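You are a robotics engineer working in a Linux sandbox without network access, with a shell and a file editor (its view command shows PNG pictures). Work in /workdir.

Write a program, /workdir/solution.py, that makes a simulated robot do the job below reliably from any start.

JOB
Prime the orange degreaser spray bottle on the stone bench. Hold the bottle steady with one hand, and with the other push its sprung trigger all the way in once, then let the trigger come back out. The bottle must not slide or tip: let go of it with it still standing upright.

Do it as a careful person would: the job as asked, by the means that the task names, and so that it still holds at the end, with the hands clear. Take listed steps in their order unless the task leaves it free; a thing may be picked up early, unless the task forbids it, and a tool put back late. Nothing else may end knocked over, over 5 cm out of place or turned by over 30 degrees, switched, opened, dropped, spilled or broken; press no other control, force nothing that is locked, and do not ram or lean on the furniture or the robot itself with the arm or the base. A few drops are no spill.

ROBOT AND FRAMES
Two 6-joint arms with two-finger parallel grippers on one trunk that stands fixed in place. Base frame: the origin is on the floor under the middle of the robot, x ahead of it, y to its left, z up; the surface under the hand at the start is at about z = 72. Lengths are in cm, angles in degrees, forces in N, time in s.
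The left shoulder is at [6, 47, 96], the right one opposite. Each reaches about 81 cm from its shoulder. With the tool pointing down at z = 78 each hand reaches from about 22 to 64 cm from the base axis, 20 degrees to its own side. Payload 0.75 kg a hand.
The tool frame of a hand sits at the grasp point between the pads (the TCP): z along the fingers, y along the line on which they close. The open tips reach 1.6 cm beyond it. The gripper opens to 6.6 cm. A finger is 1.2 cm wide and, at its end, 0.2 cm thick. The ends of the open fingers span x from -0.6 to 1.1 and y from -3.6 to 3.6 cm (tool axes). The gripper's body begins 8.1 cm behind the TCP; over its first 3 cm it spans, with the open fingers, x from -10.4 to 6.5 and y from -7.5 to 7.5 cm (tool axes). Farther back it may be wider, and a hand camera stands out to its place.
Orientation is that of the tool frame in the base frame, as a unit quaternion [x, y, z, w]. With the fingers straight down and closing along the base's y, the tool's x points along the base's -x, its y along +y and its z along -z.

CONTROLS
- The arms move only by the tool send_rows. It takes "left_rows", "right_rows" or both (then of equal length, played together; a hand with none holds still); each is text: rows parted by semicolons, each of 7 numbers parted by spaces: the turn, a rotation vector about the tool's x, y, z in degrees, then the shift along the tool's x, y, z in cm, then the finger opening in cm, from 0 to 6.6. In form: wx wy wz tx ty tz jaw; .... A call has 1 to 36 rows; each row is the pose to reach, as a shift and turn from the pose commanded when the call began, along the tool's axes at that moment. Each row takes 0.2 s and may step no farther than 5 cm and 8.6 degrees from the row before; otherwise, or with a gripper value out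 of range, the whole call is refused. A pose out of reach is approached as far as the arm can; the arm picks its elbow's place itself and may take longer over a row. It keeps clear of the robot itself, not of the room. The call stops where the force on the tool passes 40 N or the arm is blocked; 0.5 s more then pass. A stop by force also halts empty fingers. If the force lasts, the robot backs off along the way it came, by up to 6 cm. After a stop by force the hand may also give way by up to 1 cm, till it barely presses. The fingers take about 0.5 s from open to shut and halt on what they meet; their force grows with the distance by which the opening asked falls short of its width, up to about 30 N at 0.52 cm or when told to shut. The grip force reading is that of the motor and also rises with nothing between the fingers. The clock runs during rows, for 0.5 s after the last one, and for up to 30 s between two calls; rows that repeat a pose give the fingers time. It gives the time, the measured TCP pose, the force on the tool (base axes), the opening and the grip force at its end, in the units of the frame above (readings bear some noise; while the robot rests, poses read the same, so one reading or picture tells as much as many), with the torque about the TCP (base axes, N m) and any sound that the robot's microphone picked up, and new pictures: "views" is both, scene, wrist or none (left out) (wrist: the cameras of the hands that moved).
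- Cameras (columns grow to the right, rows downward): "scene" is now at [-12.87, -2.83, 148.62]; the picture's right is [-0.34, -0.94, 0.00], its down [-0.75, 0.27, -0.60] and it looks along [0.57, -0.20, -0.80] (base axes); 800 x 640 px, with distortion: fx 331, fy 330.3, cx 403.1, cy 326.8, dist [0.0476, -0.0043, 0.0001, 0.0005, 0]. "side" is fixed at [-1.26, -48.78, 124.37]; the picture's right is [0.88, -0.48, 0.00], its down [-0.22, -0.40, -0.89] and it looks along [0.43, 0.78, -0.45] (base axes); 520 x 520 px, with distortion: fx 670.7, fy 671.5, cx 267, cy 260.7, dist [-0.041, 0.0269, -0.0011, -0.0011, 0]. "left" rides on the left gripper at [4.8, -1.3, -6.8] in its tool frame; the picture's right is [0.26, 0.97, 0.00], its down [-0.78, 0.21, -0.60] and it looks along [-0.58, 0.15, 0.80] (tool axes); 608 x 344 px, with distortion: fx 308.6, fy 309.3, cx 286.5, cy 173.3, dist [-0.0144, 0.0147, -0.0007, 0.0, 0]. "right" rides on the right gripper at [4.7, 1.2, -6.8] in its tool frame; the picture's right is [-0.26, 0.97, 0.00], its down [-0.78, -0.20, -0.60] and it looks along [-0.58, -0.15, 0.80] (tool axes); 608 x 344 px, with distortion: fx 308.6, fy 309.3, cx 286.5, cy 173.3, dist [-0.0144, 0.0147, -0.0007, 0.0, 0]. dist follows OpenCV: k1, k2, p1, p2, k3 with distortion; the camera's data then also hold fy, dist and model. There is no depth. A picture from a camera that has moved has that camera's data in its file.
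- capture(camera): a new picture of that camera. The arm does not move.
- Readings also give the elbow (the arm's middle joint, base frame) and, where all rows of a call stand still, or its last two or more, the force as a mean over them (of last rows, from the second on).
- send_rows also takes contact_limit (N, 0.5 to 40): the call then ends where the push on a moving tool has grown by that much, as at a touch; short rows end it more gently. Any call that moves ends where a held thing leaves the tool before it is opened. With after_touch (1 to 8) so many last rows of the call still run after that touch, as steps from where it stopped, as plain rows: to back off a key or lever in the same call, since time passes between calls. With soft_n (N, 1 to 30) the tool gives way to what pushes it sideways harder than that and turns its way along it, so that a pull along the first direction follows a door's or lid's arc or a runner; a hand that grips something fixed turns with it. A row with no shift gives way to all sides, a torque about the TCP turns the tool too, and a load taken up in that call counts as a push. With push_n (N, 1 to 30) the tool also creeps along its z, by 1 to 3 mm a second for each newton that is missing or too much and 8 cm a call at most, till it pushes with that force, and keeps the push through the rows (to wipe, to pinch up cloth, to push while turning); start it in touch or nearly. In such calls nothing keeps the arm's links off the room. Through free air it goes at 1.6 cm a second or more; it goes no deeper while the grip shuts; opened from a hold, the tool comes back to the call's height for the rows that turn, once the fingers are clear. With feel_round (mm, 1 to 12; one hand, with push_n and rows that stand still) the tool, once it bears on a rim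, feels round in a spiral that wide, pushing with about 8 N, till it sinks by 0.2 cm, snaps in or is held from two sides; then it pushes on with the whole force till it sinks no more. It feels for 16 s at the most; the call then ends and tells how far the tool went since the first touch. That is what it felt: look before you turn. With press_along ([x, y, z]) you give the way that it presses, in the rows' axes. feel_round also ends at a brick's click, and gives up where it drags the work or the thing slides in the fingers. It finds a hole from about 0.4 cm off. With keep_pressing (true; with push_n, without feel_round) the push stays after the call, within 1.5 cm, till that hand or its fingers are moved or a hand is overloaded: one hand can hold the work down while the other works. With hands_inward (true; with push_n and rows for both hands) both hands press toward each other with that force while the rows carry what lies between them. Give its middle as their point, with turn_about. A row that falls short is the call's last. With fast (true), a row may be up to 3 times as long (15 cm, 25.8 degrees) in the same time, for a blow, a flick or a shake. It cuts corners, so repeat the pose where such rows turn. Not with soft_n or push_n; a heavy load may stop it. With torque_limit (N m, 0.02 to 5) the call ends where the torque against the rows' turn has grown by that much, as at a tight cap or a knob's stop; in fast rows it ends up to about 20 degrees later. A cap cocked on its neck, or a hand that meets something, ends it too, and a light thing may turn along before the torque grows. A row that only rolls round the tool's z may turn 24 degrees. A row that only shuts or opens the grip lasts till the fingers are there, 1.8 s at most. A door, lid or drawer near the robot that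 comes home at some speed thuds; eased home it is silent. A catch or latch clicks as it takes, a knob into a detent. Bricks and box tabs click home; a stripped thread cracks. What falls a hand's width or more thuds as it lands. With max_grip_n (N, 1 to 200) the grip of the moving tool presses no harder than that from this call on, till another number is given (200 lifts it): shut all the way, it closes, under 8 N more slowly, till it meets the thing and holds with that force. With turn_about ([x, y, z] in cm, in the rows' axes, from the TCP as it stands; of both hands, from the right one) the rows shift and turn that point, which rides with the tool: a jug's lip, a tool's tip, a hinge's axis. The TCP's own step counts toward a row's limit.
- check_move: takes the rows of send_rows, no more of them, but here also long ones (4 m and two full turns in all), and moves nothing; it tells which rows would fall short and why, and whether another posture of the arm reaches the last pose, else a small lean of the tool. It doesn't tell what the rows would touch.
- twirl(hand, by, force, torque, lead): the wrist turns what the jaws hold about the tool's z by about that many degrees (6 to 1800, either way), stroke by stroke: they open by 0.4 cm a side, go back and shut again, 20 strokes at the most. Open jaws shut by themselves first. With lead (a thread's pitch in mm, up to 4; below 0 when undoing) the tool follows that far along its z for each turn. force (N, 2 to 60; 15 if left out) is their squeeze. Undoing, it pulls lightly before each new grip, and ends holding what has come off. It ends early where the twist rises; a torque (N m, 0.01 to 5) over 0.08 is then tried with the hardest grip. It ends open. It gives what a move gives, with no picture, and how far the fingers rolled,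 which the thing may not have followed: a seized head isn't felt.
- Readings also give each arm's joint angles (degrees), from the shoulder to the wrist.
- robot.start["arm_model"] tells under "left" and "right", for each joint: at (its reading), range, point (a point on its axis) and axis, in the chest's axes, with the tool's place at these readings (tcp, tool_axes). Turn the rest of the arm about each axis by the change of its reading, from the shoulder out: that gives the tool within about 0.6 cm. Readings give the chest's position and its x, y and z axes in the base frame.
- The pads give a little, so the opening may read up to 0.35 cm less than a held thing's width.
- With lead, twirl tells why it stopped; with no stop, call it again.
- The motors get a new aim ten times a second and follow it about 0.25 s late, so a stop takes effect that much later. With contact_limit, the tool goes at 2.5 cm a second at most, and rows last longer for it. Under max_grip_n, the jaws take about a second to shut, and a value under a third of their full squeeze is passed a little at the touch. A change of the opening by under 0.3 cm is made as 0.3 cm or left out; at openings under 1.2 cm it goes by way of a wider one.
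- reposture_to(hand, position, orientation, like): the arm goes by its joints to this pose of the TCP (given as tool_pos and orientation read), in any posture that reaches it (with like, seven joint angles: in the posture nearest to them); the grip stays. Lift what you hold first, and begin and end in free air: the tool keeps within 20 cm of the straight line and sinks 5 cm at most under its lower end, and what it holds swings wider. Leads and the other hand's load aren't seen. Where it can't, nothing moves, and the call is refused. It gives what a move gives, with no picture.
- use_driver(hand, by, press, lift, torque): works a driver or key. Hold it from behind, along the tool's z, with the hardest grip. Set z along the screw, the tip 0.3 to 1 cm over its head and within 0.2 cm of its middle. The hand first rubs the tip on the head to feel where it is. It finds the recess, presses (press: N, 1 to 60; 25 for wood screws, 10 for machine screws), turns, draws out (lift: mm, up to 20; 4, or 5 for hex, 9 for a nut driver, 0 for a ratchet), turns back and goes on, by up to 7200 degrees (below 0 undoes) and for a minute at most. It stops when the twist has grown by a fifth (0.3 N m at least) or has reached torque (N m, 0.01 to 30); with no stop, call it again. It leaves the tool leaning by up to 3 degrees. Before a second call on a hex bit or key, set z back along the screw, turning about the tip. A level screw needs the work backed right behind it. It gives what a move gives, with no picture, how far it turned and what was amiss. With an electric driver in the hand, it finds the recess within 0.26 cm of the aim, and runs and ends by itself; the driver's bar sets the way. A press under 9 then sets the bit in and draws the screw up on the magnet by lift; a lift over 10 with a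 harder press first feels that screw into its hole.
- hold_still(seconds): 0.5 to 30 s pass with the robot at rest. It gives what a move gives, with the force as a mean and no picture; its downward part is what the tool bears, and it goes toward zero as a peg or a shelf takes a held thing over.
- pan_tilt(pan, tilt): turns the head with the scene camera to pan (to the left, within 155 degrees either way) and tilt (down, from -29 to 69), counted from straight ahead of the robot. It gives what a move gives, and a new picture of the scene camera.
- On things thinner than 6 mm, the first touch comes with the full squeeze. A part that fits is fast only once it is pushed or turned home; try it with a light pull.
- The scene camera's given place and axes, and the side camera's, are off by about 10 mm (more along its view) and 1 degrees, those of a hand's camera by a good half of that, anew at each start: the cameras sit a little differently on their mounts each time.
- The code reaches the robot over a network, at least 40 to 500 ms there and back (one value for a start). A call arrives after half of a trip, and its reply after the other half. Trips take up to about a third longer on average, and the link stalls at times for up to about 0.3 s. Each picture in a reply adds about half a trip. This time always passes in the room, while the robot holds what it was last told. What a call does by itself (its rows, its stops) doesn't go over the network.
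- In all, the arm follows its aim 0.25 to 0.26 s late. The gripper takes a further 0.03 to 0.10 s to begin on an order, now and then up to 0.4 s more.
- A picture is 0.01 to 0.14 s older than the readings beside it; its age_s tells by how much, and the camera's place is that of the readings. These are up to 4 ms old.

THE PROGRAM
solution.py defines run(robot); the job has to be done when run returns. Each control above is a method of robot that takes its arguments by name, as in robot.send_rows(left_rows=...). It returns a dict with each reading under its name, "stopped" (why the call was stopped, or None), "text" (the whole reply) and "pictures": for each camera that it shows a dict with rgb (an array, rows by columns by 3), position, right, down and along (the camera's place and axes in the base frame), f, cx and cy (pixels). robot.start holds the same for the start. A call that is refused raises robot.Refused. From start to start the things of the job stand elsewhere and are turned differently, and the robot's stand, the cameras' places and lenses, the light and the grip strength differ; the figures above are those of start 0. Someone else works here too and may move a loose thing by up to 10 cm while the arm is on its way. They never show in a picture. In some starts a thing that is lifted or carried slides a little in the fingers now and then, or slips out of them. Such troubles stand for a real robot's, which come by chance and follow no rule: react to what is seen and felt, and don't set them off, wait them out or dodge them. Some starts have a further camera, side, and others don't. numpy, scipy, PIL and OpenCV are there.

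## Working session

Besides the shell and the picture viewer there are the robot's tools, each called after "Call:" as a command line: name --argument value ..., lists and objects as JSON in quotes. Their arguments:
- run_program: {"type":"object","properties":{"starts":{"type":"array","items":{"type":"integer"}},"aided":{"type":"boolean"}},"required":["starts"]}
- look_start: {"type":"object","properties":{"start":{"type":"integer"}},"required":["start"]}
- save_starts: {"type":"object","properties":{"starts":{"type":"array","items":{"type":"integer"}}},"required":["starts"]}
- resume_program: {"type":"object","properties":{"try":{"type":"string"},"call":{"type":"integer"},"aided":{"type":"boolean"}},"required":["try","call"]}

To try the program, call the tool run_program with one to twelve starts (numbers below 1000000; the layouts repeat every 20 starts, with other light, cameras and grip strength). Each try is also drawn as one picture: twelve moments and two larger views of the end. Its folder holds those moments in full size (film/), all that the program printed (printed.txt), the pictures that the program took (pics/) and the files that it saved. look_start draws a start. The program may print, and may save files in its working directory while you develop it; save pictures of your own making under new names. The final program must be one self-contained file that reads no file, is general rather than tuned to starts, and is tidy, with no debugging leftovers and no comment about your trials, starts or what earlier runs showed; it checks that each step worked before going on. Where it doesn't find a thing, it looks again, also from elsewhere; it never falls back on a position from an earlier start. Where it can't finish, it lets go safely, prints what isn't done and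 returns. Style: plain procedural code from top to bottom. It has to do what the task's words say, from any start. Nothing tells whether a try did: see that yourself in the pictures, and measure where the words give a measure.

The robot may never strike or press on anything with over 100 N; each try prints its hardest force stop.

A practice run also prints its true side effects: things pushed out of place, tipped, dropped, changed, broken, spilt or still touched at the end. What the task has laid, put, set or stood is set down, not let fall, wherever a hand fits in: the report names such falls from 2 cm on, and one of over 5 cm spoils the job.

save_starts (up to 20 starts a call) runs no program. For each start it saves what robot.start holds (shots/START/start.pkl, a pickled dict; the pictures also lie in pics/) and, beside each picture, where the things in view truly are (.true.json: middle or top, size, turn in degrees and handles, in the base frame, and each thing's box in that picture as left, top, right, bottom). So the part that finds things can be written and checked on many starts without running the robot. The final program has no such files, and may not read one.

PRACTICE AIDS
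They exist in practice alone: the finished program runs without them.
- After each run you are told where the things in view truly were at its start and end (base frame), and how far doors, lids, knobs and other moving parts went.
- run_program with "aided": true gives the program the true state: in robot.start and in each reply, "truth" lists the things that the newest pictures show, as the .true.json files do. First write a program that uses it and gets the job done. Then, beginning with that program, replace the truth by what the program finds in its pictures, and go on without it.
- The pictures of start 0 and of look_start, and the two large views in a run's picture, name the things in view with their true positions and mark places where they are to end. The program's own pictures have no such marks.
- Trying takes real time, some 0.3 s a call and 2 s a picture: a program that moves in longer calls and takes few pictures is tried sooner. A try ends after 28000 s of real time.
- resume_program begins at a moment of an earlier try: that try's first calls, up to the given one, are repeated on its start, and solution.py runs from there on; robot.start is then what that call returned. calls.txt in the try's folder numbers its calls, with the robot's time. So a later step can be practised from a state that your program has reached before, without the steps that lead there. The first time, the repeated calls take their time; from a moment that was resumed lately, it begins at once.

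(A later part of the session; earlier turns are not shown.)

Call:
run_program --starts '[34000,34021,34042,34063,34084,34105,34126,34147,34168,34189]' --aided false

```text
start 34000: the program ran to its end; ended at 150 s after 88 calls; force stops 0; side effects: none; picture: runs/026_start34000/film.png
truly, at the start (base frame, cm): degreaser spray middle [35.0, -2.3, 83.2], turned 165.0 degrees; degreaser spray trigger middle [38.0, -3.1, 90.0], turned to -0.0 degrees (shut 0.0, open 20.0); pliers middle [51.7, -11.8, 72.8], turned 160.0 degrees; small ring spanner middle [54.8, -8.3, 72.4], turned 157.0 degrees; cover bolt middle [45.0, 20.4, 72.4], turned -26.0 degrees; long ring spanner middle [57.7, -6.8, 72.4], turned 156.0 degrees; flat screwdriver middle [54.8, 1.0, 73.1], turned -24.0 degrees; bent holding rod middle [53.9, 15.6, 72.3], turned -152.0 degrees; cover bolt middle [47.0, 27.4, 72.4], turned 51.0 degrees; flywheel nut middle [52.5, 23.5, 72.5], turned -70.0 degrees; puller bolt middle [65.5, 12.5, 77.9], turned to 0.0 degrees (shut 0.0, open 1440.0); puller spindle middle [65.5, 12.5, 75.6], slid to 0.0 (shut 0.0, open 0.6); flywheel puller middle [65.5, 12.5, 74.0], turned -90.0 degrees; short t-spanner middle [63.2, 6.4, 73.0], turned -117.0 degrees; long t-spanner middle [62.5, 4.1, 72.7], turned -115.0 degrees
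truly, at the end (base frame, cm): degreaser spray middle [35.0, -2.3, 83.2], turned 166.0 degrees; degreaser spray trigger middle [37.9, -3.0, 90.0], turned to -0.0 degrees (shut 0.0, open 20.0); cover bolt middle [45.6, 53.9, 72.4], turned -9.0 degrees; cover bolt middle [47.0, 27.4, 72.4], turned 51.0 degrees; cover bolt middle [45.0, 20.4, 72.4], turned -26.0 degrees; cover bolt middle [50.0, 56.8, 72.4], turned -49.0 degrees
truly, parts that move: degreaser spray trigger turns from 0 (shut) to 20 (open) degrees: -0 at the start, -0 to 20 on the way, -0 at the end; puller bolt turns from 0 (shut) to 1440 (open) degrees: 0 at the start, 0 to 0 on the way, 0 at the end; puller spindle slides from 0 (shut) to 6 (open) mm: 0 at the start, 0 to 0 on the way, 0 at the end
Primed. The bottle stands upright, 0.1 cm from where it was found.

start 34021: the program ran to its end; ended at 133 s after 83 calls; force stops 0; side effects: none; picture: runs/026_start34021/film.png
truly, at the start (base frame, cm): degreaser spray middle [38.0, 11.5, 83.2], turned 121.0 degrees; degreaser spray trigger middle [39.6, 8.8, 90.0], turned to -0.0 degrees (shut 0.0, open 20.0); cover bolt middle [52.0, 32.4, 72.4], turned 51.0 degrees; cover bolt middle [50.0, 25.4, 72.4], turned -26.0 degrees; flywheel nut middle [57.5, 28.5, 72.5], turned -70.0 degrees; bent holding rod middle [58.9, 20.6, 72.3], turned -152.0 degrees; magneto cover middle [66.0, 44.3, 74.6], turned -104.0 degrees; pliers middle [56.7, -6.8, 72.8], turned 160.0 degrees; cover bolt middle [50.6, 58.9, 72.4], turned -9.0 degrees; small ring spanner middle [59.9, -3.2, 72.4], turned 157.0 degrees; flat screwdriver middle [59.8, 6.0, 73.1], turned -24.0 degrees; puller bolt middle [70.5, 17.5, 77.9], turned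 to 0.0 degrees (shut 0.0, open 1440.0); long ring spanner middle [62.7, -1.8, 72.4], turned 156.0 degrees; cover bolt middle [55.0, 61.8, 72.4], turned -49.0 degrees; flywheel puller middle [70.5, 17.5, 74.0], turned -90.0 degrees; cover bolt middle [74.4, 32.1, 72.4], turned 91.0 degrees
truly, at the end (base frame, cm): degreaser spray middle [38.0, 11.5, 83.2], turned 121.0 degrees; degreaser spray trigger middle [39.5, 8.9, 90.0], turned to -0.0 degrees (shut 0.0, open 20.0); cover bolt middle [52.0, 32.4, 72.4], turned 51.0 degrees; cover bolt middle [50.0, 25.4, 72.4], turned -26.0 degrees
truly, parts that move: degreaser spray trigger turns from 0 (shut) to 20 (open) degrees: -0 at the start, -0 to 20 on the way, -0 at the end; puller bolt turns from 0 (shut) to 1440 (open) degrees: 0 at the start, 0 to 0 on the way, 0 at the end; puller spindle slides from 0 (shut) to 6 (open) mm: 0 at the start, 0 to 0 on the way, 0 at the end
Primed. The bottle stands upright, 0.1 cm from where it was found.

start 34042: the program ran to its end; ended at 155 s after 90 calls; force stops 0; side effects: none; picture: runs/026_start34042/film.png
truly, at the start (base frame, cm): degreaser spray middle [46.7, 8.9, 83.2], turned -78.0 degrees; degreaser spray trigger middle [46.1, 11.9, 90.0], turned to -0.0 degrees (shut 0.0, open 20.0); cover bolt middle [55.0, 30.4, 72.4], turned -26.0 degrees; cover bolt middle [57.1, 37.4, 72.4], turned 51.0 degrees; flywheel nut middle [62.5, 33.5, 72.5], turned -70.0 degrees; bent holding rod middle [63.9, 25.6, 72.3], turned -152.0 degrees; flat screwdriver middle [64.8, 11.0, 73.1], turned -24.0 degrees; pliers middle [61.7, -1.8, 72.8], turned 160.0 degrees; small ring spanner middle [64.9, 1.7, 72.4], turned 157.0 degrees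; puller bolt middle [75.5, 22.5, 77.9], turned to 0.0 degrees (shut 0.0, open 1440.0); puller spindle middle [75.5, 22.5, 75.6], slid to 0.0 (shut 0.0, open 0.6); flywheel puller middle [75.5, 22.5, 74.0], turned -90.0 degrees; long ring spanner middle [67.7, 3.2, 72.4], turned 156.0 degrees; short t-spanner middle [73.2, 16.4, 73.0], turned -117.0 degrees; long t-spanner middle [72.5, 14.1, 72.7], turned -115.0 degrees; magneto cover middle [71.0, 49.3, 74.6], turned -104.0 degrees
truly, at the end (base frame, cm): degreaser spray middle [46.7, 8.9, 83.2], turned -78.0 degrees; degreaser spray trigger middle [46.1, 11.9, 90.0], turned to -0.0 degrees (shut 0.0, open 20.0)
truly, parts that move: degreaser spray trigger turns from 0 (shut) to 20 (open) degrees: -0 at the start, -0 to 20 on the way, -0 at the end; puller bolt turns from 0 (shut) to 1440 (open) degrees: 0 at the start, 0 to 0 on the way, 0 at the end; puller spindle slides from 0 (shut) to 6 (open) mm: 0 at the start, 0 to 0 on the way, 0 at the end
Primed. The bottle stands upright, 0.0 cm from where it was found.

start 34063: the program ran to its end; ended at 139 s after 84 calls; force stops 0; side effects: none; picture: runs/026_start34063/film.png
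truly, at the start (base frame, cm): degreaser spray middle [49.2, 10.9, 83.2], turned 57.0 degrees; degreaser spray trigger middle [47.6, 8.3, 90.0], turned to -0.0 degrees (shut 0.0, open 20.0); cover bolt middle [55.0, 25.4, 72.4], turned -26.0 degrees; cover bolt middle [57.0, 32.4, 72.4], turned 51.0 degrees; flywheel nut middle [62.5, 28.5, 72.5], turned -70.0 degrees; bent holding rod middle [63.9, 20.6, 72.3], turned -152.0 degrees; magneto cover middle [71.0, 44.3, 74.6], turned -104.0 degrees; cover bolt middle [55.6, 58.9, 72.4], turned -9.0 degrees; flat screwdriver middle [64.8, 6.0, 73.1], turned -24.0 degrees; puller bolt middle [75.5, 17.5, 77.9], turned to 0.0 degrees (shut 0.0, open 1440.0); cover bolt middle [60.0, 61.8, 72.4], turned -49.0 degrees; puller spindle middle [75.5, 17.5, 75.6], slid to 0.0 (shut 0.0, open 0.6); flywheel puller middle [75.5, 17.5, 74.0], turned -90.0 degrees
truly, at the end (base frame, cm): degreaser spray middle [49.3, 10.9, 83.2], turned 57.0 degrees; degreaser spray trigger middle [47.6, 8.3, 90.0], turned to -0.0 degrees (shut 0.0, open 20.0)
truly, parts that move: degreaser spray trigger turns from 0 (shut) to 20 (open) degrees: -0 at the start, -0 to 20 on the way, -0 at the end; puller bolt turns from 0 (shut) to 1440 (open) degrees: 0 at the start, 0 to 0 on the way, 0 at the end; puller spindle slides from 0 (shut) to 6 (open) mm: 0 at the start, 0 to 0 on the way, 0 at the end
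Primed. The bottle stands upright, 0.0 cm from where it was found.

start 34084: the program ran to its end; ended at 153 s after 89 calls; force stops 0; side effects: none; picture: runs/026_start34084/film.png
truly, at the start (base frame, cm): degreaser spray middle [29.1, -3.8, 83.2], turned -134.0 degrees; degreaser spray trigger middle [31.2, -1.6, 90.0], turned to -0.0 degrees (shut 0.0, open 20.0); cover bolt middle [50.0, 20.4, 72.4], turned -26.0 degrees; flat screwdriver middle [59.8, 1.0, 73.1], turned -24.0 degrees; bent holding rod middle [58.9, 15.6, 72.3], turned -152.0 degrees; cover bolt middle [52.0, 27.4, 72.4], turned 51.0 degrees; flywheel nut middle [57.5, 23.5, 72.5], turned -70.0 degrees; small ring spanner middle [59.8, -8.3, 72.4], turned 157.0 degrees; pliers middle [56.7, -11.8, 72.8], turned 160.0 degrees; puller bolt middle [70.5, 12.5, 77.9], turned to 0.0 degrees (shut 0.0, open 1440.0); long ring spanner middle [62.7, -6.8, 72.4], turned 156.0 degrees; puller spindle middle [70.5, 12.5, 75.6], slid to 0.0 (shut 0.0, open 0.6); flywheel puller middle [70.5, 12.5, 74.0], turned -90.0 degrees; short t-spanner middle [68.2, 6.4, 73.0], turned -117.0 degrees; long t-spanner middle [67.5, 4.1, 72.7], turned -115.0 degrees; magneto cover middle [66.0, 39.3, 74.6], turned -104.0 degrees
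truly, at the end (base frame, cm): degreaser spray middle [29.1, -3.9, 83.2], turned -135.0 degrees; degreaser spray trigger middle [31.3, -1.7, 90.0], turned to -0.0 degrees (shut 0.0, open 20.0); cover bolt middle [50.6, 53.9, 72.4], turned -9.0 degrees; cover bolt middle [52.0, 27.4, 72.4], turned 51.0 degrees
truly, parts that move: degreaser spray trigger turns from 0 (shut) to 20 (open) degrees: -0 at the start, -0 to 20 on the way, -0 at the end; puller bolt turns from 0 (shut) to 1440 (open) degrees: 0 at the start, 0 to 0 on the way, 0 at the end; puller spindle slides from 0 (shut) to 6 (open) mm: 0 at the start, 0 to 0 on the way, 0 at the end
Primed. The bottle stands upright, 0.1 cm from where it was found.

start 34105: the program ran to its end; ended at 136 s after 86 calls; force stops 0; side effects: none; picture: runs/026_start34105/film.png
truly, at the start (base frame, cm): degreaser spray middle [44.9, 5.4, 83.2], turned -162.0 degrees; degreaser spray trigger middle [47.8, 6.4, 90.0], turned to -0.0 degrees (shut 0.0, open 20.0); cover bolt middle [55.0, 20.4, 72.4], turned -26.0 degrees; cover bolt middle [57.0, 27.4, 72.4], turned 51.0 degrees; flywheel nut middle [62.5, 23.5, 72.5], turned -70.0 degrees; bent holding rod middle [63.9, 15.6, 72.3], turned -152.0 degrees; pliers middle [61.7, -11.8, 72.8], turned 160.0 degrees; flat screwdriver middle [64.8, 1.0, 73.1], turned -24.0 degrees; small ring spanner middle [64.8, -8.3, 72.4], turned 157.0 degrees; cover bolt middle [55.6, 53.9, 72.4], turned -9.0 degrees; magneto cover middle [71.0, 39.3, 74.6], turned -104.0 degrees
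truly, at the end (base frame, cm): degreaser spray middle [44.8, 5.4, 83.2], turned -163.0 degrees; degreaser spray trigger middle [47.8, 6.3, 90.0], turned to -0.0 degrees (shut 0.0, open 20.0)
truly, parts that move: degreaser spray trigger turns from 0 (shut) to 20 (open) degrees: -0 at the start, -0 to 20 on the way, -0 at the end; puller bolt turns from 0 (shut) to 1440 (open) degrees: 0 at the start, 0 to 0 on the way, 0 at the end
Primed. The bottle stands upright, 0.3 cm from where it was found.

start 34126: the program ran to its end; ended at 151 s after 86 calls; force stops 0; side effects: none; picture: runs/026_start34126/film.png
truly, at the start (base frame, cm): degreaser spray middle [37.4, 2.1, 83.2], turned 47.0 degrees; degreaser spray trigger middle [35.3, -0.2, 90.0], turned to -0.0 degrees (shut 0.0, open 20.0); cover bolt middle [45.0, 20.4, 72.4], turned -26.0 degrees; cover bolt middle [47.0, 27.4, 72.4], turned 51.0 degrees; flywheel nut middle [52.5, 23.5, 72.5], turned -70.0 degrees; pliers middle [51.7, -11.8, 72.8], turned 160.0 degrees; bent holding rod middle [53.9, 15.6, 72.3], turned -152.0 degrees; small ring spanner middle [54.9, -8.2, 72.4], turned 157.0 degrees; flat screwdriver middle [54.8, 1.0, 73.1], turned -24.0 degrees; long ring spanner middle [57.7, -6.8, 72.4], turned 156.0 degrees; puller bolt middle [65.5, 12.5, 77.9], turned to 0.0 degrees (shut 0.0, open 1440.0); puller spindle middle [65.5, 12.5, 75.6], slid to 0.0 (shut 0.0, open 0.6); flywheel puller middle [65.5, 12.5, 74.0], turned -90.0 degrees; magneto cover middle [61.0, 39.3, 74.6], turned -104.0 degrees; short t-spanner middle [63.2, 6.4, 73.0], turned -117.0 degrees; long t-spanner middle [62.5, 4.2, 72.7], turned -115.0 degrees
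truly, at the end (base frame, cm): degreaser spray middle [37.5, 2.1, 83.2], turned 47.0 degrees; degreaser spray trigger middle [35.4, -0.2, 90.0], turned to -0.0 degrees (shut 0.0, open 20.0); cover bolt middle [45.6, 53.9, 72.4], turned -9.0 degrees; cover bolt middle [47.0, 27.4, 72.4], turned 51.0 degrees; cover bolt middle [45.0, 20.4, 72.4], turned -26.0 degrees; cover bolt middle [50.0, 56.8, 72.4], turned -49.0 degrees
truly, parts that move: degreaser spray trigger turns from 0 (shut) to 20 (open) degrees: -0 at the start, -0 to 20 on the way, -0 at the end; puller bolt turns from 0 (shut) to 1440 (open) degrees: 0 at the start, 0 to 0 on the way, 0 at the end; puller spindle slides from 0 (shut) to 6 (open) mm: 0 at the start, 0 to 0 on the way, 0 at the end
Primed. The bottle stands upright, 0.0 cm from where it was found.

start 34147: the program ran to its end; ended at 129 s after 86 calls; force stops 0; side effects: none; picture: runs/026_start34147/film.png
truly, at the start (base frame, cm): degreaser spray middle [44.0, 0.2, 83.2], turned 142.0 degrees; degreaser spray trigger middle [46.4, -1.7, 90.0], turned to -0.0 degrees (shut 0.0, open 20.0); cover bolt middle [55.0, 25.4, 72.4], turned -26.0 degrees; flat screwdriver middle [64.8, 6.0, 73.1], turned -24.0 degrees; cover bolt middle [57.0, 32.4, 72.4], turned 51.0 degrees; bent holding rod middle [63.9, 20.6, 72.3], turned -152.0 degrees; flywheel nut middle [62.5, 28.5, 72.5], turned -70.0 degrees; small ring spanner middle [64.8, -3.3, 72.4], turned 157.0 degrees; pliers middle [61.7, -6.8, 72.8], turned 160.0 degrees; long ring spanner middle [67.7, -1.8, 72.4], turned 156.0 degrees; puller bolt middle [75.5, 17.5, 77.9], turned to 0.0 degrees (shut 0.0, open 1440.0); puller spindle middle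 [75.5, 17.5, 75.6], slid to 0.0 (shut 0.0, open 0.6); flywheel puller middle [75.5, 17.5, 74.0], turned -90.0 degrees; short t-spanner middle [73.2, 11.4, 73.0], turned -117.0 degrees; long t-spanner middle [72.5, 9.1, 72.7], turned -115.0 degrees
truly, at the end (base frame, cm): degreaser spray middle [43.9, 0.3, 83.2], turned 142.0 degrees; degreaser spray trigger middle [46.3, -1.6, 90.0], turned to -0.0 degrees (shut 0.0, open 20.0)
truly, parts that move: degreaser spray trigger turns from 0 (shut) to 20 (open) degrees: -0 at the start, -0 to 20 on the way, -0 at the end; puller bolt turns from 0 (shut) to 1440 (open) degrees: 0 at the start, 0 to 0 on the way, 0 at the end; puller spindle slides from 0 (shut) to 6 (open) mm: 0 at the start, 0 to 0 on the way, 0 at the end
Primed. The bottle stands upright, 0.2 cm from where it was found.

start 34168: the program ran to its end; ended at 127 s after 80 calls; force stops 0; side effects: none; picture: runs/026_start34168/film.png
truly, at the start (base frame, cm): degreaser spray middle [39.5, -10.1, 83.2], turned -51.0 degrees; degreaser spray trigger middle [37.6, -7.7, 90.0], turned to -0.0 degrees (shut 0.0, open 20.0); cover bolt middle [55.0, 20.4, 72.4], turned -26.0 degrees; flat screwdriver middle [64.8, 1.0, 73.1], turned -24.0 degrees; cover bolt middle [57.0, 27.4, 72.4], turned 51.0 degrees; pliers middle [61.7, -11.8, 72.8], turned 160.0 degrees; bent holding rod middle [63.9, 15.6, 72.3], turned -152.0 degrees; flywheel nut middle [62.5, 23.5, 72.5], turned -70.0 degrees
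truly, at the end (base frame, cm): degreaser spray middle [39.5, -10.2, 83.2], turned -51.0 degrees; degreaser spray trigger middle [37.6, -7.8, 90.0], turned to -0.0 degrees (shut 0.0, open 20.0)
truly, parts that move: degreaser spray trigger turns from 0 (shut) to 20 (open) degrees: -0 at the start, -0 to 20 on the way, -0 at the end; puller bolt turns from 0 (shut) to 1440 (open) degrees: 0 at the start, 0 to 0 on the way, 0 at the end; puller spindle slides from 0 (shut) to 6 (open) mm: 0 at the start, 0 to 0 on the way, 0 at the end
Primed. The bottle stands upright, 0.2 cm from where it was found.

start 34189: the program ran to its end; ended at 133 s after 86 calls; force stops 0; side effects: none; picture: runs/026_start34189/film.png
truly, at the start (base frame, cm): degreaser spray middle [42.8, 11.6, 83.2], turned 122.0 degrees; degreaser spray trigger middle [44.4, 9.0, 90.0], turned to -0.0 degrees (shut 0.0, open 20.0); cover bolt middle [50.0, 30.4, 72.4], turned -26.0 degrees; cover bolt middle [52.1, 37.4, 72.4], turned 51.0 degrees; flywheel nut middle [57.5, 33.5, 72.5], turned -70.0 degrees; bent holding rod middle [58.9, 25.6, 72.3], turned -152.0 degrees; magneto cover middle [66.0, 49.3, 74.6], turned -104.0 degrees; puller bolt middle [70.5, 22.5, 77.9], turned to 0.0 degrees (shut 0.0, open 1440.0); flywheel puller middle [70.5, 22.5, 74.0], turned -90.0 degrees; flat screwdriver middle [59.8, 11.0, 73.1], turned -24.0 degrees; cover bolt middle [74.4, 37.1, 72.4], turned 91.0 degrees; oil plug bolt middle [85.6, 35.9, 103.6], turned -90.0 degrees; cover bolt middle [50.6, 63.9, 72.4], turned -9.0 degrees; short t-spanner middle [68.2, 16.4, 73.0], turned -117.0 degrees; pliers middle [56.7, -1.8, 72.8], turned 160.0 degrees; long t-spanner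 middle [67.5, 14.1, 72.7], turned -115.0 degrees
truly, at the end (base frame, cm): degreaser spray middle [42.7, 11.6, 83.2], turned 121.0 degrees; degreaser spray trigger middle [44.3, 9.0, 90.0], turned to -0.0 degrees (shut 0.0, open 20.0); cover bolt middle [50.0, 30.4, 72.4], turned -26.0 degrees; cover bolt middle [52.1, 37.4, 72.4], turned 51.0 degrees
truly, parts that move: degreaser spray trigger turns from 0 (shut) to 20 (open) degrees: -0 at the start, -0 to 20 on the way, -0 at the end; puller bolt turns from 0 (shut) to 1440 (open) degrees: 0 at the start, 0 to 0 on the way, 0 at the end; puller spindle slides from 0 (shut) to 6 (open) mm: 0 at the start, 0 to 0 on the way, 0 at the end
Primed. The bottle stands upright, 0.1 cm from where it was found.
```

View /workdir/runs/026_start34189/film.png

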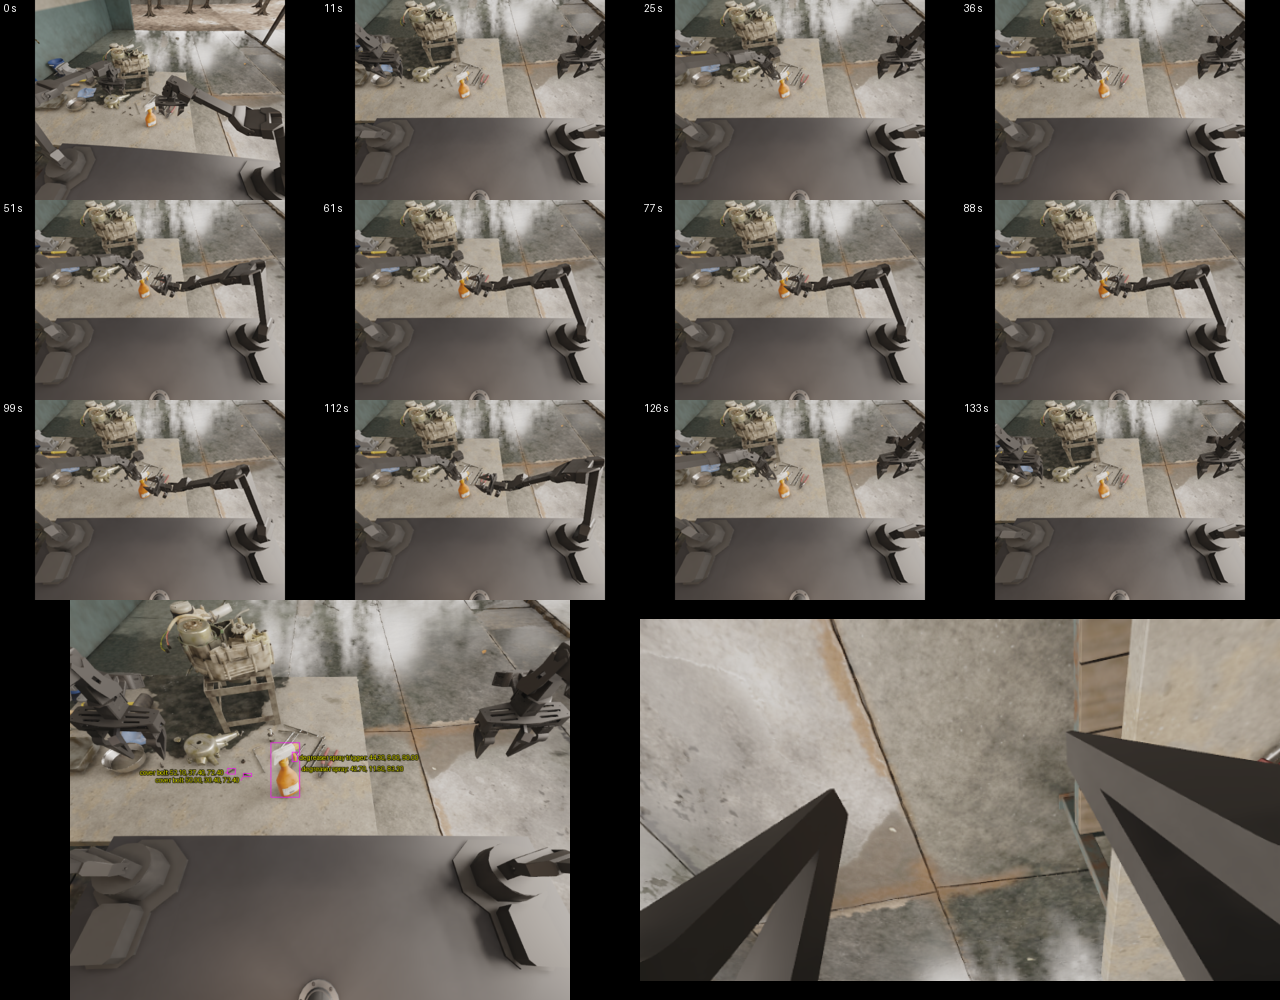

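```bash
cd /workdir && md5sum solution.py runs/026_start34189/solution.py runs/025_start21010/solution.py && cat runs/02[56]_*/printed.txt | cut -c1-7 | sort | uniq -c
```

```text
7db8a4b269a976498870a5f4064df52c  solution.py
7db8a4b269a976498870a5f4064df52c  runs/026_start34189/solution.py
7db8a4b269a976498870a5f4064df52c  runs/025_start21010/solution.py
     20 Primed.
```

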